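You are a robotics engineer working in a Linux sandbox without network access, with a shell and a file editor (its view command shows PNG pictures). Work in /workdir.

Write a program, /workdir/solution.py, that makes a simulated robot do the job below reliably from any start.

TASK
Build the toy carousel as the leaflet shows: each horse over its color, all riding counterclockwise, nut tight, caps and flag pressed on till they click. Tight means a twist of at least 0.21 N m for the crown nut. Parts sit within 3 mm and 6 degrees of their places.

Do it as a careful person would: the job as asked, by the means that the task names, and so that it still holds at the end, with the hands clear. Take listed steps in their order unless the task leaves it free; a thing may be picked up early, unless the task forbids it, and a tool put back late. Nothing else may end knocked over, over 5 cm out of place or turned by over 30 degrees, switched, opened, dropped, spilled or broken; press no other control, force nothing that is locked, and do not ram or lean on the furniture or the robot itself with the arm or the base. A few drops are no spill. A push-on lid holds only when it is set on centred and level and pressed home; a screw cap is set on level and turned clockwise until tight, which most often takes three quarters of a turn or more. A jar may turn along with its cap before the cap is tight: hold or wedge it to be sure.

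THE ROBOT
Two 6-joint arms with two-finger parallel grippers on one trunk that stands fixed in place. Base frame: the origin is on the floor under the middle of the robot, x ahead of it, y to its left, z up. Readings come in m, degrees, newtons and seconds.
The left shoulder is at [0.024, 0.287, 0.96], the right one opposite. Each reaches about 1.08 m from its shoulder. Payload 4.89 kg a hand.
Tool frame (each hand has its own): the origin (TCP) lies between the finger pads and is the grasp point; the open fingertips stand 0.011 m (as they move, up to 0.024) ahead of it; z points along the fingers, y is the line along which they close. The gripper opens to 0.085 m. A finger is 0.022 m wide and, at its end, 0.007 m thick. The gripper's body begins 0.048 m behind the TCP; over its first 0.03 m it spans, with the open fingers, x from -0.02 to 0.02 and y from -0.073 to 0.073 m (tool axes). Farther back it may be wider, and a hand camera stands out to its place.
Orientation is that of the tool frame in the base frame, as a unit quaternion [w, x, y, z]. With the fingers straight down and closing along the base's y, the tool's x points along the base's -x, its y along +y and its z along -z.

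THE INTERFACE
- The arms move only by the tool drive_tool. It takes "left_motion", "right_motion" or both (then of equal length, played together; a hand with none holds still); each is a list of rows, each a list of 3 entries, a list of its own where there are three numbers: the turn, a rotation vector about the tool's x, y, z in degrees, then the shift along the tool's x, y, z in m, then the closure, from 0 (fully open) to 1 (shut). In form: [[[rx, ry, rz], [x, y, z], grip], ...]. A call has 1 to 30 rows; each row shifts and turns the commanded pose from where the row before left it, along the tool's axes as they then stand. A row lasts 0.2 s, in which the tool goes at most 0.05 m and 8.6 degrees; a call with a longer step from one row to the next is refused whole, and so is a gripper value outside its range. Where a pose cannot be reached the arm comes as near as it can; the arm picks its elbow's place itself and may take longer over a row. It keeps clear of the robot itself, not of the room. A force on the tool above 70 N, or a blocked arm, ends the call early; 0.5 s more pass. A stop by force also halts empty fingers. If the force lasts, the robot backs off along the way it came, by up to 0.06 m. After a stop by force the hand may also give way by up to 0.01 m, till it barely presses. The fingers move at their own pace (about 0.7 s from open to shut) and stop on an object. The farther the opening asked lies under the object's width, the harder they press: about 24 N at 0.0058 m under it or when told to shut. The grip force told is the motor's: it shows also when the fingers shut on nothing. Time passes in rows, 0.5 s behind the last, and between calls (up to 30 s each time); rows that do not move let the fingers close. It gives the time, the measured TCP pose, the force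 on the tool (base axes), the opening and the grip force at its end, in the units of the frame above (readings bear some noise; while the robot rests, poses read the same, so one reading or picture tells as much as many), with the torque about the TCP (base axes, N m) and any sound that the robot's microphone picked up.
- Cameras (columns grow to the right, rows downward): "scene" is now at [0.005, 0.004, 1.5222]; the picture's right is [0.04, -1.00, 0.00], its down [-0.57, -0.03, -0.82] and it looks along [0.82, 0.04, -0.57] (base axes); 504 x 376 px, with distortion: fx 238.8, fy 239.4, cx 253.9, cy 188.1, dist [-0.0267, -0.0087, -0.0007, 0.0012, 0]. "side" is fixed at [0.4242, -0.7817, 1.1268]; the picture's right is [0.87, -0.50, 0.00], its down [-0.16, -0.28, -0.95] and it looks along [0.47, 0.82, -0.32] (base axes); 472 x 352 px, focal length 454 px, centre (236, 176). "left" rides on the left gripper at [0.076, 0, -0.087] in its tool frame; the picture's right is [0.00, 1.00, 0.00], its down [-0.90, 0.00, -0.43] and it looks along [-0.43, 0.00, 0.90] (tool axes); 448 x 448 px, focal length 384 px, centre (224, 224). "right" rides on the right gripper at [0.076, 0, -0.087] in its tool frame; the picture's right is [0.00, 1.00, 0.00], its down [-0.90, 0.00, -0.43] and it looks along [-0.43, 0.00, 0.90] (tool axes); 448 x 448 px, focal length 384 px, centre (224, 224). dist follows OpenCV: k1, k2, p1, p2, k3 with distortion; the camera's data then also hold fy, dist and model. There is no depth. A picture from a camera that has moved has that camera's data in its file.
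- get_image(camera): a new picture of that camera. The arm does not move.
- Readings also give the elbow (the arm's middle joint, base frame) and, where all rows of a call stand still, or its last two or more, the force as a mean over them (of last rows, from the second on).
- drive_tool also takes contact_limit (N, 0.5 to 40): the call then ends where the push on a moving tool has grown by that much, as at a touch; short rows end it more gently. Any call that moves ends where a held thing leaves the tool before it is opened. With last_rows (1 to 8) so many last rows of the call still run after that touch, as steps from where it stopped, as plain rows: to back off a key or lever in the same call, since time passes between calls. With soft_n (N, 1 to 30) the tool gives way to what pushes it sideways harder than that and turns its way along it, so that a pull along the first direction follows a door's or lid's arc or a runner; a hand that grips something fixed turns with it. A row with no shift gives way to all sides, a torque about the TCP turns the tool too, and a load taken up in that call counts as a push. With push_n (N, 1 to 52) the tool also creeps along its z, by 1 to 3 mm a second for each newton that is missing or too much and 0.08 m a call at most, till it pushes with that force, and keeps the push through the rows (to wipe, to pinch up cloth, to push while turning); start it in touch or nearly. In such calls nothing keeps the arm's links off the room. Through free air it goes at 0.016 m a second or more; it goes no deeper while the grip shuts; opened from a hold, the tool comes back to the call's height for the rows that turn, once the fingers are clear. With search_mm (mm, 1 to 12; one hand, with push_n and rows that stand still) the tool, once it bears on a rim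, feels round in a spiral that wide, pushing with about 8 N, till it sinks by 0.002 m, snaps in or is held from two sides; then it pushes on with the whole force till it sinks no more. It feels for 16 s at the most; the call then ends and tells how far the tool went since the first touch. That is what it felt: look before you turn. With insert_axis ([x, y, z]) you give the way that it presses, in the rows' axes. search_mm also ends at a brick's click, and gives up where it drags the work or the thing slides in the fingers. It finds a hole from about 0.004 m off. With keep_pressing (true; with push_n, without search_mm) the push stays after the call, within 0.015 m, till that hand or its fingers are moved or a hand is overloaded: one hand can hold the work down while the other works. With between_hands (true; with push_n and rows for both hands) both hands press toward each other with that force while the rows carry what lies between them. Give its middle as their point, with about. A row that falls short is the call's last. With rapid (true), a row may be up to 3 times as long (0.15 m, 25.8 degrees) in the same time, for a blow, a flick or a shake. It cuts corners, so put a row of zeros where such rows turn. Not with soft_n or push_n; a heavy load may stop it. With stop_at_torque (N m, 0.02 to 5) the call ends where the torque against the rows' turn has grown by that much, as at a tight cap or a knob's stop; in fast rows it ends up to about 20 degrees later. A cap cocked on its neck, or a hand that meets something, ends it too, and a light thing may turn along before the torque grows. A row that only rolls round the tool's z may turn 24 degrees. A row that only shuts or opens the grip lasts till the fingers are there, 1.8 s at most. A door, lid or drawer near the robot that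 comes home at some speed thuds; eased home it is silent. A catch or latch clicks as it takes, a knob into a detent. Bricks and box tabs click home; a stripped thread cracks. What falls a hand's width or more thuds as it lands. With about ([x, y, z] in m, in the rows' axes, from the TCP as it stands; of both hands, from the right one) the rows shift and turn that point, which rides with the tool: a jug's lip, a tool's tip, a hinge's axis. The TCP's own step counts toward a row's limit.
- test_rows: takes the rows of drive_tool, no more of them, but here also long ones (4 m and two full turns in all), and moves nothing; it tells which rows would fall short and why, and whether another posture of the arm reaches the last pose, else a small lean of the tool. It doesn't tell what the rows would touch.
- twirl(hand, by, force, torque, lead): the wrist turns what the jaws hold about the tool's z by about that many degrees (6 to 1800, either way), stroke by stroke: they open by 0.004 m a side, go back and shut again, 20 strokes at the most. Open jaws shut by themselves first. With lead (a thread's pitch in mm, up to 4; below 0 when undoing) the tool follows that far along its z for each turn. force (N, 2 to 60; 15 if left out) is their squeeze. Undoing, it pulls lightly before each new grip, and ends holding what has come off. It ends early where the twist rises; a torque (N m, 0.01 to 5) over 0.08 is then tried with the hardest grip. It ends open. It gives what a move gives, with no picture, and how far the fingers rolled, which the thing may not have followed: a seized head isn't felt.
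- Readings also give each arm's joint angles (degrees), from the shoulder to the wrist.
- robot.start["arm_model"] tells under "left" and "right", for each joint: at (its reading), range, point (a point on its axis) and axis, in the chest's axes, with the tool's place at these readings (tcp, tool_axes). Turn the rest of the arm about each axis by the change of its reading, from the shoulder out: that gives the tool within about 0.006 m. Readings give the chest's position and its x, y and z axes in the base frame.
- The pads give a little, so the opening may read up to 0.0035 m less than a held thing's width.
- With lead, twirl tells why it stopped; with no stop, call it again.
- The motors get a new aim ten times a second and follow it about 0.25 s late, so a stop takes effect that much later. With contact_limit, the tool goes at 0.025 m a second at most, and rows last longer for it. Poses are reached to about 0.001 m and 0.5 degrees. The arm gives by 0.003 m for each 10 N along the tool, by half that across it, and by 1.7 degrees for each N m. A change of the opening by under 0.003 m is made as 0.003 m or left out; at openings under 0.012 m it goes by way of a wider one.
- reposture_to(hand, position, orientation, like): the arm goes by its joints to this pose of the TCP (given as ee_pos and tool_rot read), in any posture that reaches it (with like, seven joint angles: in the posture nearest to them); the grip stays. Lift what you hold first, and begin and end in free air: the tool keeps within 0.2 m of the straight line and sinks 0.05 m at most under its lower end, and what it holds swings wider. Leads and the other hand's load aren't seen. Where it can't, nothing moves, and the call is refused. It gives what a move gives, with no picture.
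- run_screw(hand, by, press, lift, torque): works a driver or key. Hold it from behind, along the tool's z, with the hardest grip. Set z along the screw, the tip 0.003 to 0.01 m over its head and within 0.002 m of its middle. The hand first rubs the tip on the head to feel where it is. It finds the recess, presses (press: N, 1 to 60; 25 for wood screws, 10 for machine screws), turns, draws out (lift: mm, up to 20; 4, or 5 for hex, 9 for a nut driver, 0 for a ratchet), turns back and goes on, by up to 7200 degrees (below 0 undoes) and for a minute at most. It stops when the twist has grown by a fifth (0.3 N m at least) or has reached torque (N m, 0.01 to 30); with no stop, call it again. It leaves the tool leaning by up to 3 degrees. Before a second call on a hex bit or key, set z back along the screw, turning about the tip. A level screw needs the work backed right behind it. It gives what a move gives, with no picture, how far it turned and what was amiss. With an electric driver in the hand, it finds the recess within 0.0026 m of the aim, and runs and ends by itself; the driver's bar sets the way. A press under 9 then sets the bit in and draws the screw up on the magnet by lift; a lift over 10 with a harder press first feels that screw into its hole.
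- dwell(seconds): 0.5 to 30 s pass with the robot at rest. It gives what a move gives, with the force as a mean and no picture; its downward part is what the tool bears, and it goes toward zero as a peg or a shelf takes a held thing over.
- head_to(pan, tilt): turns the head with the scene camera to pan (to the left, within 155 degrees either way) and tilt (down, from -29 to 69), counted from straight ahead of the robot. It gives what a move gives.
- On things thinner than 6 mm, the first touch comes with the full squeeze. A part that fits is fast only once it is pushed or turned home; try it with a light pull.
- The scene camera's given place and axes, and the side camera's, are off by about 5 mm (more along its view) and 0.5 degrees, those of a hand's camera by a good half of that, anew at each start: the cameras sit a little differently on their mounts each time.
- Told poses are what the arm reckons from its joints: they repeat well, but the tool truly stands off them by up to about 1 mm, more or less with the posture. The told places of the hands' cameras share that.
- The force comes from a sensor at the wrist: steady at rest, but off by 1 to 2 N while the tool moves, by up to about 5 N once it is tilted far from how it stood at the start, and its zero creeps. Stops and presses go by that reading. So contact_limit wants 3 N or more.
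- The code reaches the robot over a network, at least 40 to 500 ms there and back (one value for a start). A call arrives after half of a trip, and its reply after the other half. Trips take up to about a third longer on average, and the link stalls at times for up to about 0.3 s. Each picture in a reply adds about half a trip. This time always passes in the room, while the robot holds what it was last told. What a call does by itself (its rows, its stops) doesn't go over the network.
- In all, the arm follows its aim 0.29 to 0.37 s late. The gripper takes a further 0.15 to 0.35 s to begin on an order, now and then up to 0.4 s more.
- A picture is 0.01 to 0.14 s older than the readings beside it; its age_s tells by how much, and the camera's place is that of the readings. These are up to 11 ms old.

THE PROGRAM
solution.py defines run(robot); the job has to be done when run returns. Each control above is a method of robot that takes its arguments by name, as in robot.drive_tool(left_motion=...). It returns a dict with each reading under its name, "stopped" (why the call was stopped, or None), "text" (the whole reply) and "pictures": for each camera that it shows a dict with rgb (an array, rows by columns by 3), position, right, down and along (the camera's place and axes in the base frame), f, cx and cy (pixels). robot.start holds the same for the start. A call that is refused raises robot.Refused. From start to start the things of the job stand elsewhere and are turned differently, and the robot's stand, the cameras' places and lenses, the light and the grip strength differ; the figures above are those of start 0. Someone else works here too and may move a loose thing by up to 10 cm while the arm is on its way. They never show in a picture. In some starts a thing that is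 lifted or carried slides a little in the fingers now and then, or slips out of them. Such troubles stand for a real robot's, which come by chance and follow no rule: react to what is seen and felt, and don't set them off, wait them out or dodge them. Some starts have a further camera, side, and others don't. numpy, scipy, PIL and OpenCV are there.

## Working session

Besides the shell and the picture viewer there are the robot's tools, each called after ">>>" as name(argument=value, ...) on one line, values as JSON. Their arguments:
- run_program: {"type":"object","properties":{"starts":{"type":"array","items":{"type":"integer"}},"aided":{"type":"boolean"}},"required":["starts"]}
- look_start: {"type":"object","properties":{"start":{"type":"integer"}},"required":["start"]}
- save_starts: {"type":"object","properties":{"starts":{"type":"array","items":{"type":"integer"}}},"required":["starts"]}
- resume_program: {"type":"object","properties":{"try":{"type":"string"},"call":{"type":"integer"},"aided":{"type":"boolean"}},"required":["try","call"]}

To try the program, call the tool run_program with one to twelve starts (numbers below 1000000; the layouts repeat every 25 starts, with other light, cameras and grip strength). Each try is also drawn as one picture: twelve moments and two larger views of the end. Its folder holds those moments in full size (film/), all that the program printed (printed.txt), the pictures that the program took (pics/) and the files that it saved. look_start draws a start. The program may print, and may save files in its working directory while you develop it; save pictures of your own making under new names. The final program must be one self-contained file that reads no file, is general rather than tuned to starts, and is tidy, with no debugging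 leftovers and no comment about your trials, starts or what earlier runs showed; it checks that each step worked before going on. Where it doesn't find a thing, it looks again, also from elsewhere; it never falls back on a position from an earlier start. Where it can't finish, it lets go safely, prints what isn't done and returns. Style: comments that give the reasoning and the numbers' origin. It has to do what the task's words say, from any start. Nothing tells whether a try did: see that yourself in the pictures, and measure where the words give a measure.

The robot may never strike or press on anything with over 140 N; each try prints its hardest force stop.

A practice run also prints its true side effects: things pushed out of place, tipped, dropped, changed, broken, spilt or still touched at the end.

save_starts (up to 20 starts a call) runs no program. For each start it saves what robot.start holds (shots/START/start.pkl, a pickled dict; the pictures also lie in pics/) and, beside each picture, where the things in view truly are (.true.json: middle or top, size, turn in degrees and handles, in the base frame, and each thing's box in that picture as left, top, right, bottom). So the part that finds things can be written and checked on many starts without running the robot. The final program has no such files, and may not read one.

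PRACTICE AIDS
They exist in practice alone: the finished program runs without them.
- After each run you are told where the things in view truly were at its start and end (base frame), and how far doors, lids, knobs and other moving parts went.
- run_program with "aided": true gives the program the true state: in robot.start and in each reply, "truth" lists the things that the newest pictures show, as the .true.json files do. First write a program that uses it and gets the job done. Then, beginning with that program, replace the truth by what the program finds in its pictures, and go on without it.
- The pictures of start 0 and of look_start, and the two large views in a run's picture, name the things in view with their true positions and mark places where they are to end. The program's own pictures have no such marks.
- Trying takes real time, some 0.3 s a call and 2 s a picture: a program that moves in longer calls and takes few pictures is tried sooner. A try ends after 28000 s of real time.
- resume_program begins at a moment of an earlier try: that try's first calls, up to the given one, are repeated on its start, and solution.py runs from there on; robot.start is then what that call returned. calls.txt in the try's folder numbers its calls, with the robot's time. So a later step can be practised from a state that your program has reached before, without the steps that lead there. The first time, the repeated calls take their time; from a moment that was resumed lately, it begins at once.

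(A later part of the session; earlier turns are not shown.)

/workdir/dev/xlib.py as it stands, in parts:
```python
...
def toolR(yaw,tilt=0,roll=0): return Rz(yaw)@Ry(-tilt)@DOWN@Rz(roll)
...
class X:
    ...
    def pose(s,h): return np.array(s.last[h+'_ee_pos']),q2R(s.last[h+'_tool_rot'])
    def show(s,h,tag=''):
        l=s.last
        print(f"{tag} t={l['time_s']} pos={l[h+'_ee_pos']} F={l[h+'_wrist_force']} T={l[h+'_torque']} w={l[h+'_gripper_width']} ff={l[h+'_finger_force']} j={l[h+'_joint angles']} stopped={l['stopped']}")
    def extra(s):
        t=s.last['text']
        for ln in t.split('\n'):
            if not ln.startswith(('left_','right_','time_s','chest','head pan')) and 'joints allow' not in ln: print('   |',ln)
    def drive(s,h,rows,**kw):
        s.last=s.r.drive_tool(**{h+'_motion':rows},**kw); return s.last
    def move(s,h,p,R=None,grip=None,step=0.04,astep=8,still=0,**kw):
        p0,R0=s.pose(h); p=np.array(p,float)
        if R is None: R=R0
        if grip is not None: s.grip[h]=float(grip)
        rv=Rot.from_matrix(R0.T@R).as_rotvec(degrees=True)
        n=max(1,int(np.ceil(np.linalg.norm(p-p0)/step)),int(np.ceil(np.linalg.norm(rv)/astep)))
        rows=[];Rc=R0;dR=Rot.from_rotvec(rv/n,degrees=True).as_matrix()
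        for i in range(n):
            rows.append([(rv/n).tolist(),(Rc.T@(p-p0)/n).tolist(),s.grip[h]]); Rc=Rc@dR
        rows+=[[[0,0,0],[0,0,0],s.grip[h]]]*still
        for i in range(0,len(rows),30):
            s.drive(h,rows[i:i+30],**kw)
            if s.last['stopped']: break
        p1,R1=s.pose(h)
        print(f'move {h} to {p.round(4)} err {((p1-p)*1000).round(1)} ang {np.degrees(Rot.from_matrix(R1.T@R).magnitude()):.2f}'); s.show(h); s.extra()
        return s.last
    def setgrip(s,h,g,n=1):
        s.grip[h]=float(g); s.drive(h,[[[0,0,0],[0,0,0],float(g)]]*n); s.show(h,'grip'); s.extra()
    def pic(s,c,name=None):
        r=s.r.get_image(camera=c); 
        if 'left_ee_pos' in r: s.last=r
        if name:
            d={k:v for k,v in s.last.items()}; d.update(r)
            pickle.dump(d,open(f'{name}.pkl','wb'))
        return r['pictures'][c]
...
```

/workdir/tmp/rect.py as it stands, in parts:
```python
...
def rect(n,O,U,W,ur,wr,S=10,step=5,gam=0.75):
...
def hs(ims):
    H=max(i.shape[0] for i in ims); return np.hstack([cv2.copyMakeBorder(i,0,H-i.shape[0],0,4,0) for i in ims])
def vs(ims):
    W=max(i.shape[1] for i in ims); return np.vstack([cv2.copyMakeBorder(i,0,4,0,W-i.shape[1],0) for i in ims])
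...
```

View /workdir/tmp/a.png

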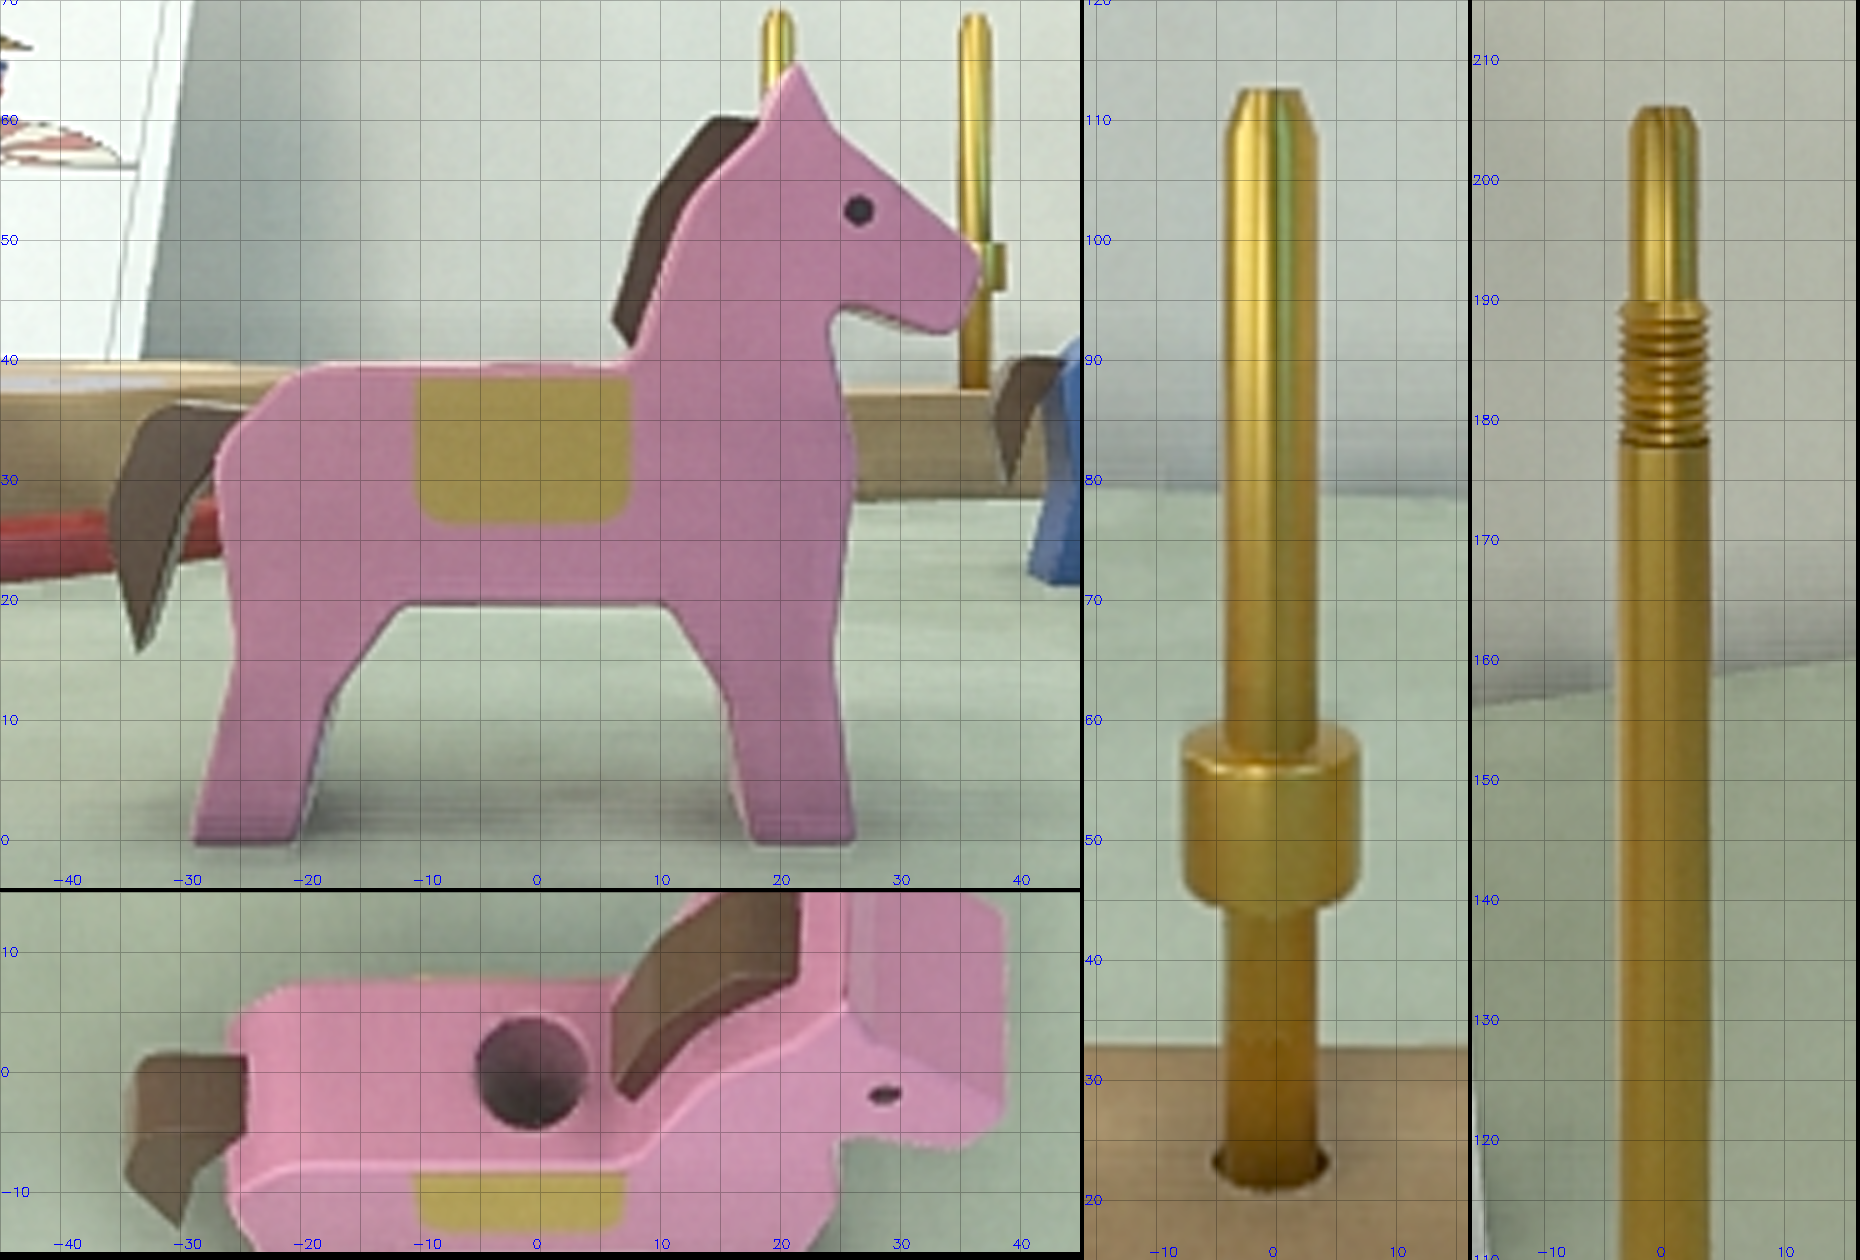

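```bash
cd /workdir; cat > tmp/t.py <<'E'
import sys; sys.path.insert(0,'tmp')
from rect import *
a=rect('nut0',[0.625,0.142,0.752],[0,-1,0],[1,0,0],(-22,22),(-22,22),S=10)
b=rect('nut1',[0.625,0.142,0.74],None,Z,(-22,22),(-8,22),S=10)
c=rect('cap1',[0.639,-0.402,0.74],None,Z,(-15,15),(-5,25),S=10)
d=rect('flag1',[0.675,0.135,0.7495],[0.866,0.5,0],[-0.5,0.866,0],(-25,40),(-25,25),S=10)
e=rect('flag2',[0.668,0.1285,0.74],[0.866,0.5,0],Z,(-20,45),(-8,25),S=10)
f=rect('col1',[0.66,0.375,0.74],None,Z,(-25,25),(-8,112),S=7)
g=rect('can1',[0.86,0.345,0.74],None,Z,(-110,110),(-10,62),S=6)
h=rect('flag3',[0.664,0.122,0.74],None,Z,(-20,20),(-8,25),S=10)
cv2.imwrite('tmp/a.png',vs([hs([vs([a,b]),vs([d,e]),f,vs([c,h])]),hs([g,rect('deckLow',[0.849,0.0653,0.74],None,Z,(40,120),(-10,45),S=6)])]))
E
python3 tmp/t.py
```

```text
(no output)
```

View /workdir/tmp/a.png

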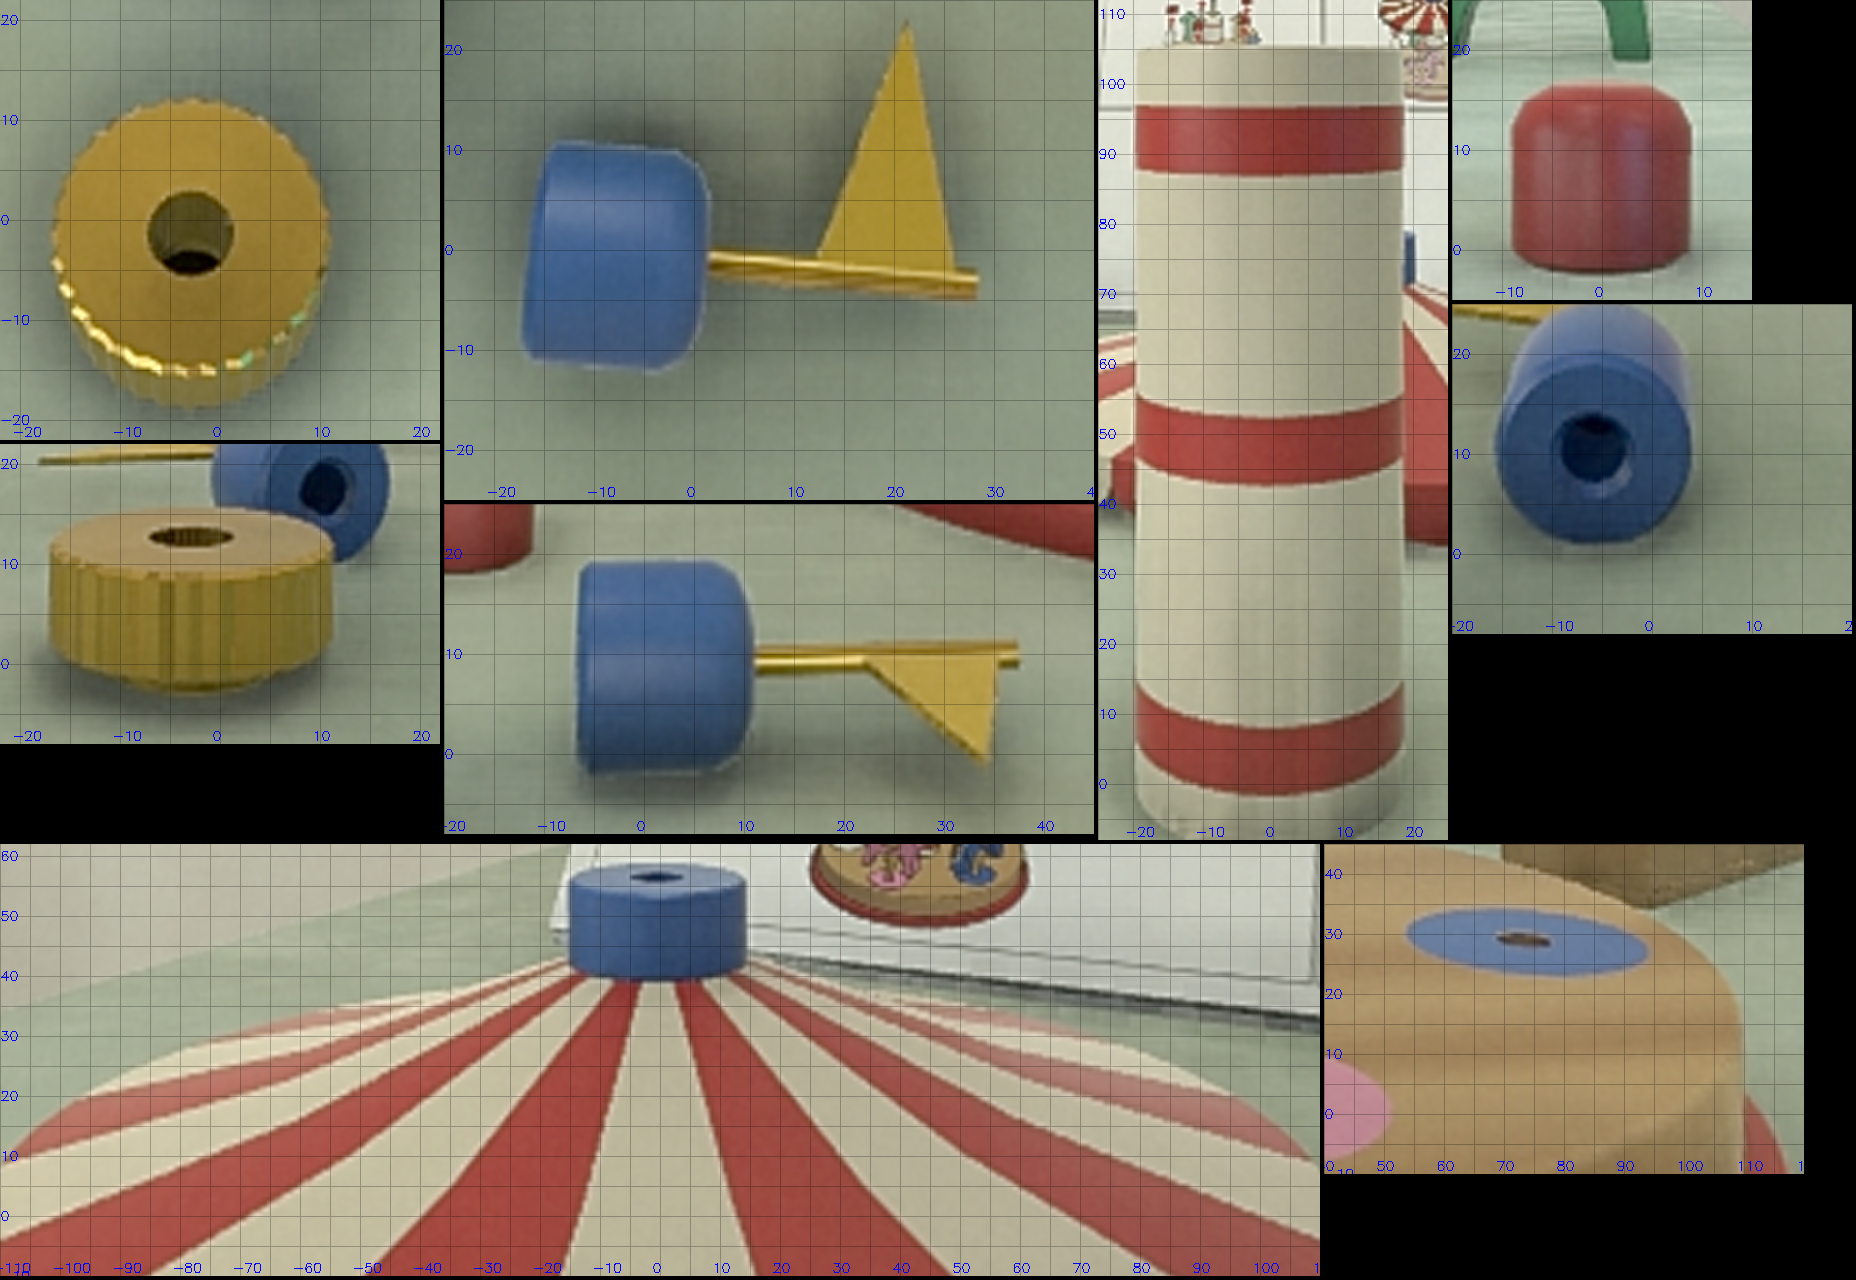

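```bash
cd /workdir; cat > tmp/t.py <<'E'
import sys; sys.path.insert(0,'tmp')
from rect import *
G=[0.55,-0.15,1.0]
ims=[rect('grip_0_6',G,[-1,0,0],Z,(-70,150),(-30,290),S=2.8,step=10,gam=0.55)]+[rect(f'grip_-90_{g}',G,[-1,0,0],Z,(-80,80),(-30,120),S=3,step=10,gam=0.55) for g in(0,6,10)]
cv2.imwrite('tmp/a.png',hs([ims[0],vs(ims[1:3]),ims[3]]))
E
python3 tmp/t.py
```

```text
(no output)
```

View /workdir/tmp/a.png

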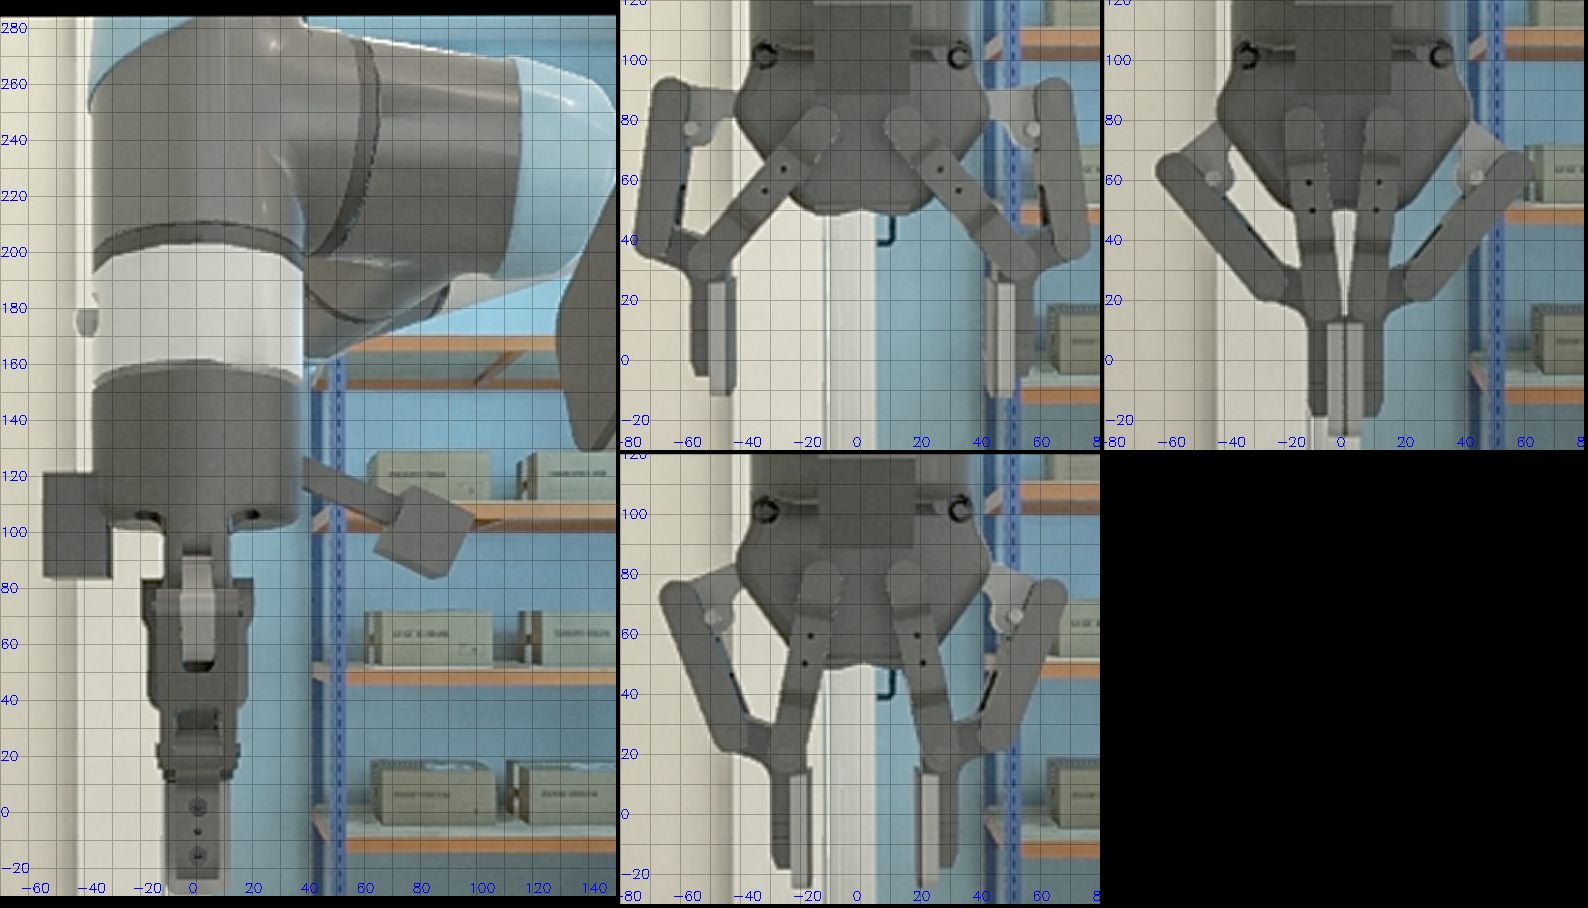

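```bash
cd /workdir; cat > dev/e3.py <<'E'
Z=np.array([0,0,1.])
def still(x,h,n=2): x.drive(h,[[[0,0,0],[0,0,0],x.grip[h]]]*n); x.show(h,' still'); x.extra()
def rel(x,h,d,**kw): x.move(h,x.pose(h)[0]+np.array(d),None,**kw)
def run(robot):
    x=X(robot)
    D=np.array([0.849,0.0653,0.])
    x.move('right',[0.55,-0.4,1.08],toolR(0)); still(x,'right'); x.last=robot.dwell(seconds=1); x.show('right','dwell')
    x.move('right',[0.65,-0.3,1.0],toolR(30,20)); x.last=robot.dwell(seconds=1); x.show('right','dwell'); still(x,'right')
    x.move('right',[0.55,-0.4,1.08],toolR(0),still=2); x.last=robot.dwell(seconds=1); x.show('right','dwell')
    print('--- table touch')
    x.move('right',[0.70,-0.40,0.80],toolR(0),grip=1,still=3)
    rel(x,'right',[0,0,-0.05],step=0.002,contact_limit=4); still(x,'right',3); still(x,'right',3)
    rel(x,'right',[0,0,-0.002],still=3); rel(x,'right',[0,0,-0.002],still=3); still(x,'right',3)
    rel(x,'right',[0,0,0.15],still=2)
    print('--- column')
    R=toolR(-15,35); C=np.array([0.66,0.375,0.835])
    x.move('left',C+Z*0.15,R,grip=0.2); x.move('left',C+Z*0.04,R,still=2); x.pic('left','col_pre'); x.move('left',C,R,still=2); x.move('left',C,R,still=2)
    x.setgrip('left',1); x.pic('left','col_hold')
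    x.move('left',C+Z*0.22,R,still=3)
    x.move('left',D+Z*(0.835+0.215),R,still=3); x.move('left',D+Z*(0.835+0.212),R,still=3); x.pic('left','col_over')
    rel(x,'left',[0,0,-0.03],step=0.002,contact_limit=4); still(x,'left',3)
    x.move('left',D+Z*0.86,R,step=0.005,contact_limit=6); still(x,'left',3); x.pic('side','col_on')
    x.setgrip('left',0.2); x.move('left',x.pose('left')[0]-R[:,2]*0.1,R); x.move('left',[0.6,0.35,1.05],toolR(0))
    print('--- poles')
    R=toolR(15,20)
    for P,ang,off in(((0.904,-0.137),234.1,0),((0.910,-0.184),306.1,0.002),((0.917,-0.232),162.1,0.0035)):
        P=np.array([*P,0.853]); Hh=D+0.072*np.array([np.cos(np.radians(ang)),np.sin(np.radians(ang)),0])+[0,off,0]
        x.move('right',P+Z*0.08,R,grip=0.65,still=2); x.move('right',P+Z*0.03,R,still=2); x.move('right',P,R,still=2); x.move('right',P,R,still=2)
        x.setgrip('right',1); still(x,'right',3)
        rel(x,'right',[0,0,0.005],still=3); rel(x,'right',[0,0,0.05],step=0.01,still=3); x.pic('right',f'pole_hold{ang:.0f}')
        x.move('right',Hh+Z*0.91,R,still=2); x.move('right',Hh+Z*0.883,R,still=3); x.move('right',Hh+Z*0.883,R,still=2); x.pic('right',f'pole_over{ang:.0f}')
        rel(x,'right',[0,0,-0.035],step=0.002,contact_limit=4); still(x,'right',3)
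        if x.pose('right')[0][2]>0.87:
            x.drive('right',[[[0,0,0],[0,0,0],1.]]*5,push_n=15,search_mm=5,insert_axis=(-R.T@Z).tolist()); x.show('right','search'); x.extra()
        for k in range(3): rel(x,'right',[0,0,-0.002],still=3)
        x.pic('right',f'pole_in{ang:.0f}')
        if off==0:
            for k in range(4): rel(x,'right',[0,0,0.003],still=3)
            rel(x,'right',[0,0,-0.035],step=0.002,contact_limit=15); still(x,'right',3)
        x.setgrip('right',0.65); rel(x,'right',[0,0,0.08])
    x.pic('side','poles')
E
cat dev/xlib.py dev/e3.py > solution.py
```

```text
(no output)
```

>>> run_program(starts=[20], aided=true)

```text
start 20: the program ran to its end; ended at 205 s after 107 calls; force stops 0; side effects: none; picture: runs/006_start20/film.png
truly, at the start (base frame, m): carousel deck middle [0.849, 0.065, 0.843], turned -108.0 degrees; center column middle [0.66, 0.375, 0.792], turned 107.0 degrees; horse pole middle [0.904, -0.137, 0.799], turned -172.0 degrees; carousel horse middle [0.624, -0.081, 0.772], turned -90.0 degrees; horse pole middle [0.91, -0.184, 0.799], turned -172.0 degrees; carousel horse middle [0.765, -0.191, 0.772], turned -90.0 degrees; horse pole middle [0.917, -0.232, 0.799], turned -172.0 degrees; carousel horse middle [0.674, -0.226, 0.772], turned 109.0 degrees; horse pole middle [0.924, -0.279, 0.799], turned -172.0 degrees; carousel horse middle [0.844, -0.389, 0.772], turned -96.0 degrees; horse pole middle [0.931, -0.327, 0.799], turned -172.0 degrees; carousel horse middle [0.744, -0.283, 0.772], turned 93.0 degrees; striped canopy middle [0.86, 0.345, 0.768], turned -165.0 degrees; pole cap middle [0.639, -0.402, 0.748], turned -64.0 degrees; pole cap middle [0.784, -0.348,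 0.748], turned 161.0 degrees; pole cap middle [0.675, 0.057, 0.748], turned 68.0 degrees
truly, at the end (base frame, m): carousel deck middle [0.849, 0.067, 0.843], turned -108.0 degrees; center column middle [0.849, 0.067, 0.822], turned 109.0 degrees; horse pole middle [0.807, 0.009, 0.804], turned -171.0 degrees; carousel horse middle [0.624, -0.081, 0.772], turned -90.0 degrees; horse pole middle [0.892, 0.01, 0.804], turned -157.0 degrees; carousel horse middle [0.765, -0.191, 0.772], turned -90.0 degrees; horse pole middle [0.781, 0.089, 0.804], turned -150.0 degrees; carousel horse middle [0.674, -0.226, 0.772], turned 109.0 degrees; horse pole middle [0.924, -0.279, 0.799], turned -172.0 degrees; carousel horse middle [0.844, -0.389, 0.772], turned -96.0 degrees; horse pole middle [0.931, -0.327, 0.799], turned -172.0 degrees; carousel horse middle [0.744, -0.283, 0.772], turned 93.0 degrees; striped canopy middle [0.86, 0.345, 0.768], turned -165.0 degrees; pole cap middle [0.639, -0.402, 0.748], turned -64.0 degrees; pole cap middle [0.784, -0.348, 0.748], turned 161.0 degrees; pole cap middle [0.675, 0.057, 0.748], turned 68.0 degrees
081 ff=28.8 j=[27.7, 51.0, 0.0, 57.2, 127.5, 94.1, 12.0] stopped=None
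move right to [0.7805 0.0909 0.883 ] err [ 0.1 -0.4 -0.6] ang 0.57
 t=173.1 pos=[0.7806, 0.0905, 0.8824] F=[-0.8, 0.1, 0.0] T=[-0.02, -0.09, -0.02] w=0.0081 ff=29.0 j=[27.8, 52.2, 0.0, 59.4, 131.3, 94.5, 12.5] stopped=None
move right to [0.7805 0.0909 0.883 ] err [ 0.2 -0.2  0.3] ang 0.44
 t=174.5 pos=[0.7807, 0.0907, 0.8833] F=[-1.1, 0.2, -0.1] T=[-0.02, -0.13, -0.02] w=0.0081 ff=28.6 j=[27.9, 52.2, 0.0, 59.1, 130.8, 94.8, 12.0] stopped=None
move right to [0.7807 0.0907 0.8483] err [-0.5  0.6 28.3] ang 0.00
 t=176.6 pos=[0.7802, 0.0913, 0.8766] F=[-0.7, -0.6, -0.1] T=[0.08, -0.09, 0.01] w=0.0081 ff=28.3 j=[28.0, 52.7, 0.0, 59.4, 131.5, 94.8, 12.0] stopped=stopped in row 7 (right hand): the force on the tool changed by as much as was asked; the commanded pose now lies on the row's line, as far along as the tool got
   | stopped in row 7 (right hand): the force on the tool changed by as much as was asked; the commanded pose now lies on the row's line, as far along as the tool got
 still t=178.1 pos=[0.7801, 0.0914, 0.8768] F=[-0.7, -0.2, 0.1] T=[0.03, -0.09, -0.02] w=0.0081 ff=29.0 j=[28.0, 52.6, 0.0, 59.4, 131.5, 94.8, 12.0] stopped=None
search t=196.7 pos=[0.7777, 0.0855, 0.857] F=[2.1, 5.6, 6.8] T=[0.43, -0.26, -0.01] w=0.0081 ff=29.4 j=[27.4, 52.7, 0.0, 62.8, 135.9, 93.7, 11.6] stopped=None
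   | the right tool went since the first touch: [-0.0025, -0.0058, -0.0011]
move right to [0.7777 0.0855 0.855 ] err [-0.1  0.1  2. ] ang 0.16
 t=198.2 pos=[0.7776, 0.0856, 0.857] F=[1.9, 5.3, 10.1] T=[0.39, -0.19, -0.01] w=0.0081 ff=28.7 j=[27.4, 52.7, 0.0, 62.8, 136.0, 93.8, 11.6] stopped=None
move right to [0.7776 0.0856 0.855 ] err [-0.1  0.   2. ] ang 0.00
 t=199.8 pos=[0.7775, 0.0856, 0.857] F=[1.4, 5.0, 13.2] T=[0.35, -0.16, -0.01] w=0.0081 ff=29.1 j=[27.4, 52.8, 0.0, 62.8, 136.0, 93.8, 11.6] stopped=None
move right to [0.7775 0.0856 0.855 ] err [0. 0. 2.] ang 0.11
 t=201.4 pos=[0.7775, 0.0856, 0.857] F=[1.0, 4.6, 16.8] T=[0.32, -0.09, -0.01] w=0.0081 ff=28.8 j=[27.5, 52.8, 0.0, 62.8, 136.0, 93.8, 11.6] stopped=None
grip t=203.4 pos=[0.7782, 0.0859, 0.857] F=[-1.0, 0.1, 0.0] T=[-0.01, -0.12, -0.03] w=0.0296 ff=0.1 j=[27.4, 52.8, 0.0, 62.7, 136.0, 93.7, 11.6] stopped=None
move right to [0.7782 0.0859 0.937 ] err [ -1.   -1.7 -11.6] ang 1.12
 t=204.6 pos=[0.7772, 0.0842, 0.9254] F=[-0.8, -0.7, -0.1] T=[0.1, -0.11, 0.01] w=0.0296 ff=0.0 j=[27.5, 49.0, 0.0, 58.8, 127.4, 94.4, 11.5] stopped=None
```

```bash
cd /workdir; cat > tmp/log.py <<'E'
import sys,re
t=open(sys.argv[1]+'/printed.txt').read()
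t=re.sub(r' j=\[[^\]]*\]','',t); t=t.replace(' stopped=None',''); t=re.sub(r'stopped=.*','',t); t=re.sub(r'\n t=',' t=',t)
t=t.replace('the force on the tool changed by as much as was asked; the commanded pose now lies on the row\'s line, as far along as the tool got','CONTACT')
t=re.sub(r'move (\w)\w+ to \[[^\]]*\]',r'\1',t).replace(', ',',').replace('pos=','').replace('  ',' ')
L=t.split('\n'); a=int(sys.argv[2]) if len(sys.argv)>2 else 0; b=int(sys.argv[3]) if len(sys.argv)>3 else None
print('\n'.join(L[a:b]))
E
python3 tmp/log.py runs/006_start20 0 84
```

```text
r err [-0.3 -0.8 -0.2] ang 0.23 t=2.0 [0.5497,-0.4008,1.0798] F=[-0.5,0.1,-0.3] T=[-0.02,-0.06,-0.01] w=0.0851 ff=0.0
 still t=3.1 [0.5498,-0.4004,1.0797] F=[-0.5,0.0,-0.2] T=[0.0,-0.05,0.0] w=0.0851 ff=0.1
dwell t=4.8 [0.5498,-0.4004,1.0797] F=[-0.7,0.1,-0.1] T=[-0.01,-0.09,0.0] w=0.0851 ff=0.0
r err [-0.4 0.5 0.5] ang 0.11 t=6.5 [0.6496,-0.2995,1.0005] F=[-0.7,-0.5,-0.2] T=[0.07,-0.11,-0.01] w=0.0851 ff=0.1
dwell t=8.2 [0.6498,-0.2998,1.0004] F=[-0.9,-0.9,0.0] T=[0.13,-0.12,0.0] w=0.0851 ff=0.1
 still t=9.4 [0.6498,-0.2998,1.0004] F=[-0.8,-0.8,-0.1] T=[0.12,-0.12,-0.01] w=0.0851 ff=0.0
r err [ 0.9 -0.6 0.5] ang 0.28 t=11.5 [0.5509,-0.4006,1.0805] F=[-0.5,-0.4,0.2] T=[0.08,-0.05,0.0] w=0.0851 ff=0.1
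dwell t=13.2 [0.551,-0.4006,1.0804] F=[-0.4,-0.1,0.2] T=[0.02,-0.04,-0.01] w=0.0851 ff=0.0
--- table touch
r err [-1.8 0.7 -1.1] ang 0.34 t=16.2 [0.6982,-0.3993,0.7989] F=[-0.3,-0.3,0.3] T=[0.05,-0.04,0.01] w=0.0 ff=23.9
r err [ 0.4 -0.6 14.9] ang 0.16 t=20.9 [0.6986,-0.3999,0.7638] F=[-0.4,-0.4,1.0] T=[0.07,-0.06,0.01] w=0.0 ff=23.4 
  | stopped in row 21 (right hand): CONTACT
 still t=22.3 [0.6986,-0.3999,0.7638] F=[-0.4,-0.4,0.4] T=[0.08,-0.06,0.01] w=0.0 ff=23.4
 still t=23.7 [0.6986,-0.3999,0.7638] F=[-0.5,-0.3,0.6] T=[0.06,-0.06,0.01] w=0.0 ff=23.4
r err [0. 0. 1.9] ang 0.11 t=25.3 [0.6986,-0.3999,0.7637] F=[-1.8,-0.5,5.0] T=[0.09,-0.04,-0.01] w=0.0 ff=23.4
r err [0. 0. 2.] ang 0.00 t=26.9 [0.6986,-0.3999,0.7637] F=[-3.0,-0.2,9.3] T=[0.06,0.02,0.0] w=0.0 ff=23.7
 still t=28.2 [0.6986,-0.3999,0.7637] F=[-3.0,-0.3,9.4] T=[0.07,0.01,0.0] w=0.0 ff=23.7
r err [-0.1 0. -4.1] ang 0.16 t=30.2 [0.6985,-0.3999,0.9096] F=[-1.1,0.2,0.8] T=[-0.02,-0.14,0.0] w=0.0 ff=23.5
--- column
l err [-0.3 0.1 -0.1] ang 0.13 t=32.1 [0.6597,0.3751,0.9849] F=[0.7,-0.6,0.2] T=[0.15,0.11,0.06] w=0.0684 ff=0.0
l err [ 0. -0.1 0.6] ang 0.11 t=33.8 [0.66,0.3749,0.8756] F=[0.5,-0.3,0.7] T=[0.1,0.14,0.05] w=0.0684 ff=0.0
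l err [-1. -0.1 -0.3] ang 0.07 t=35.6 [0.659,0.3749,0.8347] F=[0.3,-0.4,0.6] T=[0.13,0.11,0.05] w=0.0684 ff=0.1
l err [ 0.1 0. -0.4] ang 0.11 t=37.0 [0.6601,0.375,0.8346] F=[0.0,-0.7,0.5] T=[0.17,0.07,0.08] w=0.0684 ff=0.0
grip t=39.0 [0.66,0.3752,0.8346] F=[0.2,-0.2,0.1] T=[0.12,0.06,0.05] w=0.0363 ff=29.4
l err [1. 0.3 0.5] ang 0.07 t=41.8 [0.661,0.3753,1.0555] F=[0.7,-0.7,-0.8] T=[0.14,0.1,0.06] w=0.0363 ff=28.8
l err [-0.5 -0.1 -0.4] ang 0.10 t=45.1 [0.8485,0.0652,1.0496] F=[0.5,-0.3,-0.7] T=[0.09,0.11,0.05] w=0.0363 ff=28.6
l err [ 0.8 -0.2 0.3] ang 0.10 t=46.8 [0.8498,0.0651,1.0473] F=[0.4,0.0,-0.4] T=[0.07,0.11,0.03] w=0.0363 ff=28.4
l err [-0.6 0.4 0.2] ang 0.00 t=51.0 [0.8492,0.0655,1.0175] F=[0.7,-0.4,-0.1] T=[0.08,0.15,0.06] w=0.0363 ff=28.7
 still t=52.4 [0.8492,0.0655,1.0175] F=[0.6,-0.3,-0.4] T=[0.06,0.12,0.05] w=0.0363 ff=28.6
l err [-1.000e-01 -1.000e-01 1.526e+02] ang 0.16 t=53.6 [0.8489,0.0652,1.0126] F=[1.2,-0.8,1.5] T=[0.11,0.11,0.06] w=0.0363 ff=28.4 
  | stopped in row 3 (left hand): CONTACT
 still t=55.0 [0.8489,0.0652,1.0126] F=[1.1,-1.0,0.8] T=[0.13,0.12,0.08] w=0.0363 ff=28.5
grip t=56.8 [0.8489,0.0652,1.0126] F=[0.7,-0.6,1.0] T=[0.15,0.2,0.07] w=0.0688 ff=0.1
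  | heard: thud
l err [-0.5 0.3 0.1] ang 0.30 t=58.2 [0.793,0.0803,1.0946] F=[0.8,0.0,-0.1] T=[0.07,0.12,0.01] w=0.0688 ff=0.0
l err [ 0.2 -0.9 -0.5] ang 0.58 t=60.8 [0.6002,0.3491,1.0495] F=[0.6,0.2,0.5] T=[-0.01,0.09,0.01] w=0.0688 ff=0.1
--- poles
r err [-0.4 0.3 -0.2] ang 0.18 t=63.7 [0.9036,-0.1367,0.9328] F=[-0.8,0.1,-0.1] T=[0.0,-0.11,-0.03] w=0.03 ff=0.1
r err [0.2 0. 0.2] ang 0.18 t=65.3 [0.9042,-0.137,0.8832] F=[-1.4,0.5,-0.1] T=[-0.04,-0.18,-0.04] w=0.03 ff=0.1
r err [ 0.2 -0.2 -0.1] ang 0.45 t=66.7 [0.9042,-0.1372,0.8529] F=[-0.7,-0.5,0.0] T=[0.07,-0.09,0.01] w=0.03 ff=0.1
r err [ 0.3 -0.3 0. ] ang 0.55 t=68.1 [0.9043,-0.1373,0.853] F=[-0.8,-0.8,0.2] T=[0.11,-0.08,0.01] w=0.03 ff=0.1
grip t=69.4 [0.9043,-0.1373,0.853] F=[-0.8,-0.8,0.3] T=[0.09,-0.08,0.01] w=0.0081 ff=29.1
 still t=70.8 [0.9043,-0.1373,0.853] F=[-1.0,-0.9,0.5] T=[0.1,-0.1,0.02] w=0.0081 ff=29.3
r err [-0.2 0.2 0. ] ang 0.00 t=72.4 [0.9041,-0.1371,0.858] F=[-1.0,-0.5,0.0] T=[0.07,-0.13,-0.01] w=0.0081 ff=28.5
r err [ 0.6 -0.6 -0.1] ang 0.00 t=75.0 [0.9047,-0.1377,0.9079] F=[-0.4,-0.5,-0.7] T=[0.1,-0.07,-0.01] w=0.0081 ff=28.6
r err [0.3 1. 0.6] ang 0.27 t=77.3 [0.8071,0.008,0.9106] F=[-1.3,-0.9,0.1] T=[0.12,-0.16,0.02] w=0.0081 ff=28.4
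r err [ 0.3 -1. -0.6] ang 0.34 t=78.9 [0.8071,0.006,0.8824] F=[-1.3,-0.5,-0.2] T=[0.07,-0.18,0.0] w=0.0081 ff=28.4
r err [-0.6 0.  0.5] ang 0.27 t=80.3 [0.8062,0.007,0.8835] F=[-0.3,0.0,0.1] T=[0.01,-0.04,-0.02] w=0.0081 ff=28.8
r err [ 0.4 -0.1 9.5] ang 0.16 t=84.2 [0.8066,0.0069,0.858] F=[-0.6,0.0,0.2] T=[0.0,-0.18,-0.03] w=0.0081 ff=28.9 
  | stopped in row 15 (right hand): CONTACT
 still t=85.6 [0.8066,0.0069,0.858] F=[-0.6,0.0,-0.3] T=[-0.01,-0.14,-0.03] w=0.0081 ff=28.7
r err [-0.4 0.  2.1] ang 0.27 t=87.2 [0.8062,0.0069,0.8581] F=[0.2,-0.2,3.3] T=[-0.01,-0.2,-0.01] w=0.0081 ff=28.7
r err [0.2 0. 1.9] ang 0.13 t=88.7 [0.8064,0.0069,0.858] F=[-1.0,-0.8,7.0] T=[0.0,-0.05,-0.01] w=0.0081 ff=29.3
r err [0.2 0.1 2. ] ang 0.16 t=90.3 [0.8066,0.007,0.858] F=[-1.7,-1.0,10.1] T=[-0.03,0.02,0.0] w=0.0081 ff=29.2
r err [-0.4 -0.1 -3. ] ang 0.38 t=92.1 [0.8062,0.0069,0.858] F=[0.7,-1.2,4.9] T=[0.08,-0.11,0.02] w=0.0081 ff=28.4
r err [ 0.3 0. -3. ] ang 0.23 t=93.7 [0.8065,0.0069,0.858] F=[0.8,-0.9,0.3] T=[0.1,-0.1,0.01] w=0.0081 ff=29.1
r err [-0.5 0.1 -0.3] ang 0.18 t=95.2 [0.806,0.007,0.8607] F=[0.0,0.2,-0.7] T=[-0.03,-0.11,-0.04] w=0.0081 ff=28.5
r err [ 0. -0.1 0. ] ang 0.16 t=96.8 [0.806,0.0069,0.8637] F=[-1.1,-0.4,-1.0] T=[0.06,-0.2,-0.01] w=0.0081 ff=28.8
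r err [-0.2 0.1 29.4] ang 0.36 t=99.3 [0.8058,0.007,0.8581] F=[-0.3,0.1,0.4] T=[0.03,-0.15,-0.02] w=0.0081 ff=29.0 
  | stopped in row 9 (right hand): CONTACT
 still t=100.8 [0.8058,0.007,0.8581] F=[-0.4,-0.2,-0.1] T=[0.05,-0.15,-0.02] w=0.0081 ff=29.1
grip t=102.4 [0.8057,0.0069,0.8578] F=[-0.4,-1.0,0.1] T=[0.13,-0.05,0.03] w=0.0296 ff=0.0
r err [ 0.3 0.7 -0.4] ang 0.00 t=103.6 [0.806,0.0076,0.9374] F=[-0.8,0.3,0.1] T=[-0.04,-0.11,-0.05] w=0.03 ff=0.2
r err [-0.8 -0.6 0.2] ang 0.23 t=106.0 [0.9092,-0.1846,0.9332] F=[-0.7,-0.4,0.0] T=[0.06,-0.07,-0.01] w=0.0296 ff=0.0
r err [-0.2 0.5 0.2] ang 0.11 t=107.6 [0.9098,-0.1835,0.8832] F=[-1.4,0.0,0.5] T=[0.0,-0.15,-0.03] w=0.0296 ff=0.0
r err [-0.1 0. -0.1] ang 0.11 t=109.0 [0.9099,-0.184,0.8529] F=[-1.2,0.6,-0.1] T=[-0.07,-0.17,-0.05] w=0.0296 ff=0.0
r err [-0.1 0.  0. ] ang 0.11 t=110.4 [0.9099,-0.184,0.853] F=[-1.0,0.5,-0.1] T=[-0.05,-0.14,-0.04] w=0.0296 ff=0.0
grip t=112.0 [0.9104,-0.1841,0.853] F=[-1.4,-0.3,0.4] T=[0.04,-0.16,-0.01] w=0.0081 ff=29.2
 still t=113.4 [0.9104,-0.1841,0.853] F=[-1.2,-0.2,0.2] T=[0.02,-0.15,-0.02] w=0.0081 ff=28.2
r err [ 0.3 0.1 -0.1] ang 0.00 t=115.0 [0.9107,-0.184,0.8579] F=[-1.2,-0.4,0.3] T=[0.05,-0.14,-0.02] w=0.0081 ff=29.0
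r err [-0.2 -0.3 -0.2] ang 0.00 t=117.5 [0.9105,-0.1843,0.9077] F=[-0.4,0.1,-0.1] T=[-0.01,-0.05,-0.04] w=0.0081 ff=29.2
r err [-0.4 0.6 0.6] ang 0.20 t=119.9 [0.891,0.0097,0.9106] F=[-0.6,-0.5,-0.7] T=[0.08,-0.1,0.0] w=0.0081 ff=28.9
r err [ 0.7 -0.7 0.1] ang 0.29 t=121.4 [0.8921,0.0084,0.8831] F=[-1.2,-0.3,0.2] T=[0.02,-0.16,-0.01] w=0.0081 ff=28.6
r err [ 0.1 -0.4 -0.5] ang 0.24 t=122.8 [0.8915,0.0087,0.8825] F=[-0.5,-2.8,0.4] T=[0.13,-0.09,0.05] w=0.0081 ff=28.8
r err [-0.3 -0.1 32.1] ang 0.26 t=124.4 [0.8912,0.0086,0.8796] F=[-0.9,-1.6,-0.6] T=[0.07,-0.14,0.02] w=0.0081 ff=28.1 
  | stopped in row 4 (right hand): CONTACT
 still t=125.8 [0.8915,0.009,0.8799] F=[-1.9,-2.3,-0.2] T=[0.12,-0.2,0.08] w=0.0081 ff=28.8
search t=146.0 [0.8896,0.0112,0.8571] F=[-2.1,-1.9,9.8] T=[-0.24,-0.05,-0.04] w=0.0081 ff=28.8
  | the right tool went since the first touch: [-0.0018,0.0025,-0.0012]
r err [-0.1 -0.1 2. ] ang 0.25 t=147.6 [0.8895,0.0111,0.8571] F=[-2.0,-2.1,12.0] T=[-0.17,-0.07,-0.02] w=0.0081 ff=28.8
r err [ 0.3 -0.1 2. ] ang 0.16 t=149.2 [0.8898,0.011,0.8571] F=[-2.6,-2.4,14.9] T=[-0.16,-0.09,-0.03] w=0.0081 ff=29.0
r err [0.2 0. 2. ] ang 0.00 t=150.7 [0.89,0.011,0.8571] F=[-2.8,-2.3,18.0] T=[-0.16,-0.03,-0.04] w=0.0081 ff=29.0
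grip t=153.1 [0.8903,0.0098,0.8559] F=[0.4,-4.0,-1.5] T=[0.19,-0.12,0.04] w=0.0292 ff=0.0
r err [ -0.7  1.4 -10.5] ang 0.60 t=154.3 [0.8896,0.0112,0.9254] F=[-0.8,0.3,0.4] T=[-0.05,-0.09,-0.05] w=0.0296 ff=0.0
```

```bash
cd /workdir; tail -3 runs/006_start20/calls.txt; python3 - <<'E'
s=open('dev/xlib.py').read()
s=s.replace("s.n=0\n","s.n=0; s.cmd={}\n")
s=s.replace("        p0,R0=s.pose(h); p=np.array(p,float)","        p0,R0=s.cmd.get(h) or s.pose(h); p=np.array(p,float)")
s=s.replace("        p1,R1=s.pose(h)\n","        p1,R1=s.pose(h); s.cmd[h]=None if s.last['stopped'] or 'out of reach' in s.last['text'] else (p,R)\n")
s+='''
Z=np.array([0,0,1.])
def still(x,h,n=2): x.drive(h,[[[0,0,0],[0,0,0],x.grip[h]]]*n); x.show(h,' still'); x.extra()
def rel(x,h,d,**kw): x.move(h,(x.cmd.get(h) or x.pose(h))[0]+np.array(d),None if not x.cmd.get(h) else x.cmd[h][1],**kw)
def truth(x,name): return [t for t in x.last['truth'] if name in t['name']]
'''
open('dev/xlib.py','w').write(s)
E
cat > dev/e4.py <<'E'
def run(robot):
    x=X(robot); r='right'; l='left'
    rel(x,r,[0,0,0.08],still=2); x.cmd[r]=None
    D=np.array([0.849,0.067,0.]); P=np.array([0.807,0.009,0])
    print('--- horse')
    R=toolR(-90,25); G=np.array([0.765,-0.190,0.773])-0.012*R[:,2]
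    x.move(r,G+Z*0.15,R,grip=0.5,still=2); x.cmd[r]=None; x.move(r,G+Z*0.05,R,still=2); x.move(r,G,R,still=2); x.pic(r,'horse_pre')
    x.setgrip(r,1); x.move(r,G+Z*0.16,R,still=2); x.pic(r,'horse_hold')
    R=toolR(-36,25); S=P+Z*(0.783+0.033)-0.012*R[:,2]
    x.move(r,S+Z*0.085,R,still=2); x.move(r,S+Z*0.06,R,still=2); x.pic(r,'horse_over')
    x.move(r,S-Z*0.005,R,step=0.003,contact_limit=4); still(x,r,3); x.pic(r,'horse_on'); x.pic('side','horse_side')
    x.setgrip(r,0.7); rel(x,r,[0,0,0.12],still=2); x.pic(r,'horse_after'); print(truth(x,'horse')); 
    print('--- cap')
    R=toolR(10,0); G=np.array([0.639,-0.402,0.7665])
    x.move(r,G+Z*0.15,R,grip=0.5); x.move(r,G+Z*0.03,R,still=2); x.move(r,G,R,still=2); x.pic(r,'cap_pre'); x.setgrip(r,1)
    x.move(r,G+Z*0.16,R,still=2); x.pic(r,'cap_hold')
    x.move(r,P+Z*0.93,R,still=2); x.move(r,P+Z*0.889,R,still=2); x.pic(r,'cap_over')
    x.move(r,P+Z*0.86,R,step=0.002,contact_limit=4); still(x,r,3)
    for k in range(14):
        rel(x,r,[0,0,-0.0015],still=3)
        if x.last['right_wrist_force'][2]>35: break
    x.pic(r,'cap_on')
    x.move(r,x.pose(r)[0],R,still=3); x.setgrip(r,0.6); rel(x,r,[0,0,0.08],still=2); x.pic(r,'cap_after'); print(truth(x,'cap'))
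    x.move(r,[0.6,-0.35,1.05],toolR(0))
    print('--- canopy')
    R=toolR(-15,15); C=np.array([0.86,0.345,0.])
    x.move(l,C+Z*0.95,R,grip=0.4);x.move(l,C+Z*0.84,R,still=2); x.last=robot.dwell(seconds=3); x.last=robot.get_image(camera='left')|{k:v for k,v in x.last.items() if k!='truth'}
    C=np.array(truth(x,'canopy')[0]['centre'])*[1,1,0]; print(C)
    x.move(l,C+Z*0.84,R,still=2)
    G=C+Z*0.787-0.024*R[:,2]
    x.move(l,G,R,still=2); x.pic(l,'can_pre'); x.setgrip(l,1); still(x,l,3)
    x.move(l,G+Z*0.22,R,still=3); x.pic(l,'can_hold')
    x.move(l,G-C+D+Z*0.22,R,still=3); x.pic(l,'can_over'); x.pic('side','can_side')
    x.move(l,G-C+D+Z*0.11,R,step=0.003,contact_limit=4); still(x,l,3)
    x.setgrip(l,0.4); rel(x,l,[0,0,0.06],still=2); x.pic(l,'can_after'); print(truth(x,'canopy'),truth(x,'deck'))
    x.move(l,[0.62,0.2,1.0],toolR(0))
    print('--- nut')
    R=toolR(-25,0); G=np.array([0.6236,0.1446,0.7665])
    x.move(l,G+Z*0.05,R,still=2); x.move(l,G,R,still=2); x.pic(l,'nut_pre'); x.setgrip(l,1)
    x.move(l,G+Z*0.225,R,still=2); x.pic(l,'nut_hold'); x.move(l,D+Z*0.985,R,still=2); x.move(l,D+Z*0.976,R,still=2); x.pic(l,'nut_over')
    x.move(l,D+Z*0.93,R,step=0.002,contact_limit=4); still(x,l,3); x.pic(l,'nut_on')
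    print('MARK')
E
cat dev/xlib.py dev/e4.py > solution.py
```

```text
105 203.4 s drive_tool
106 204.6 s drive_tool
107 204.7 s get_image
```

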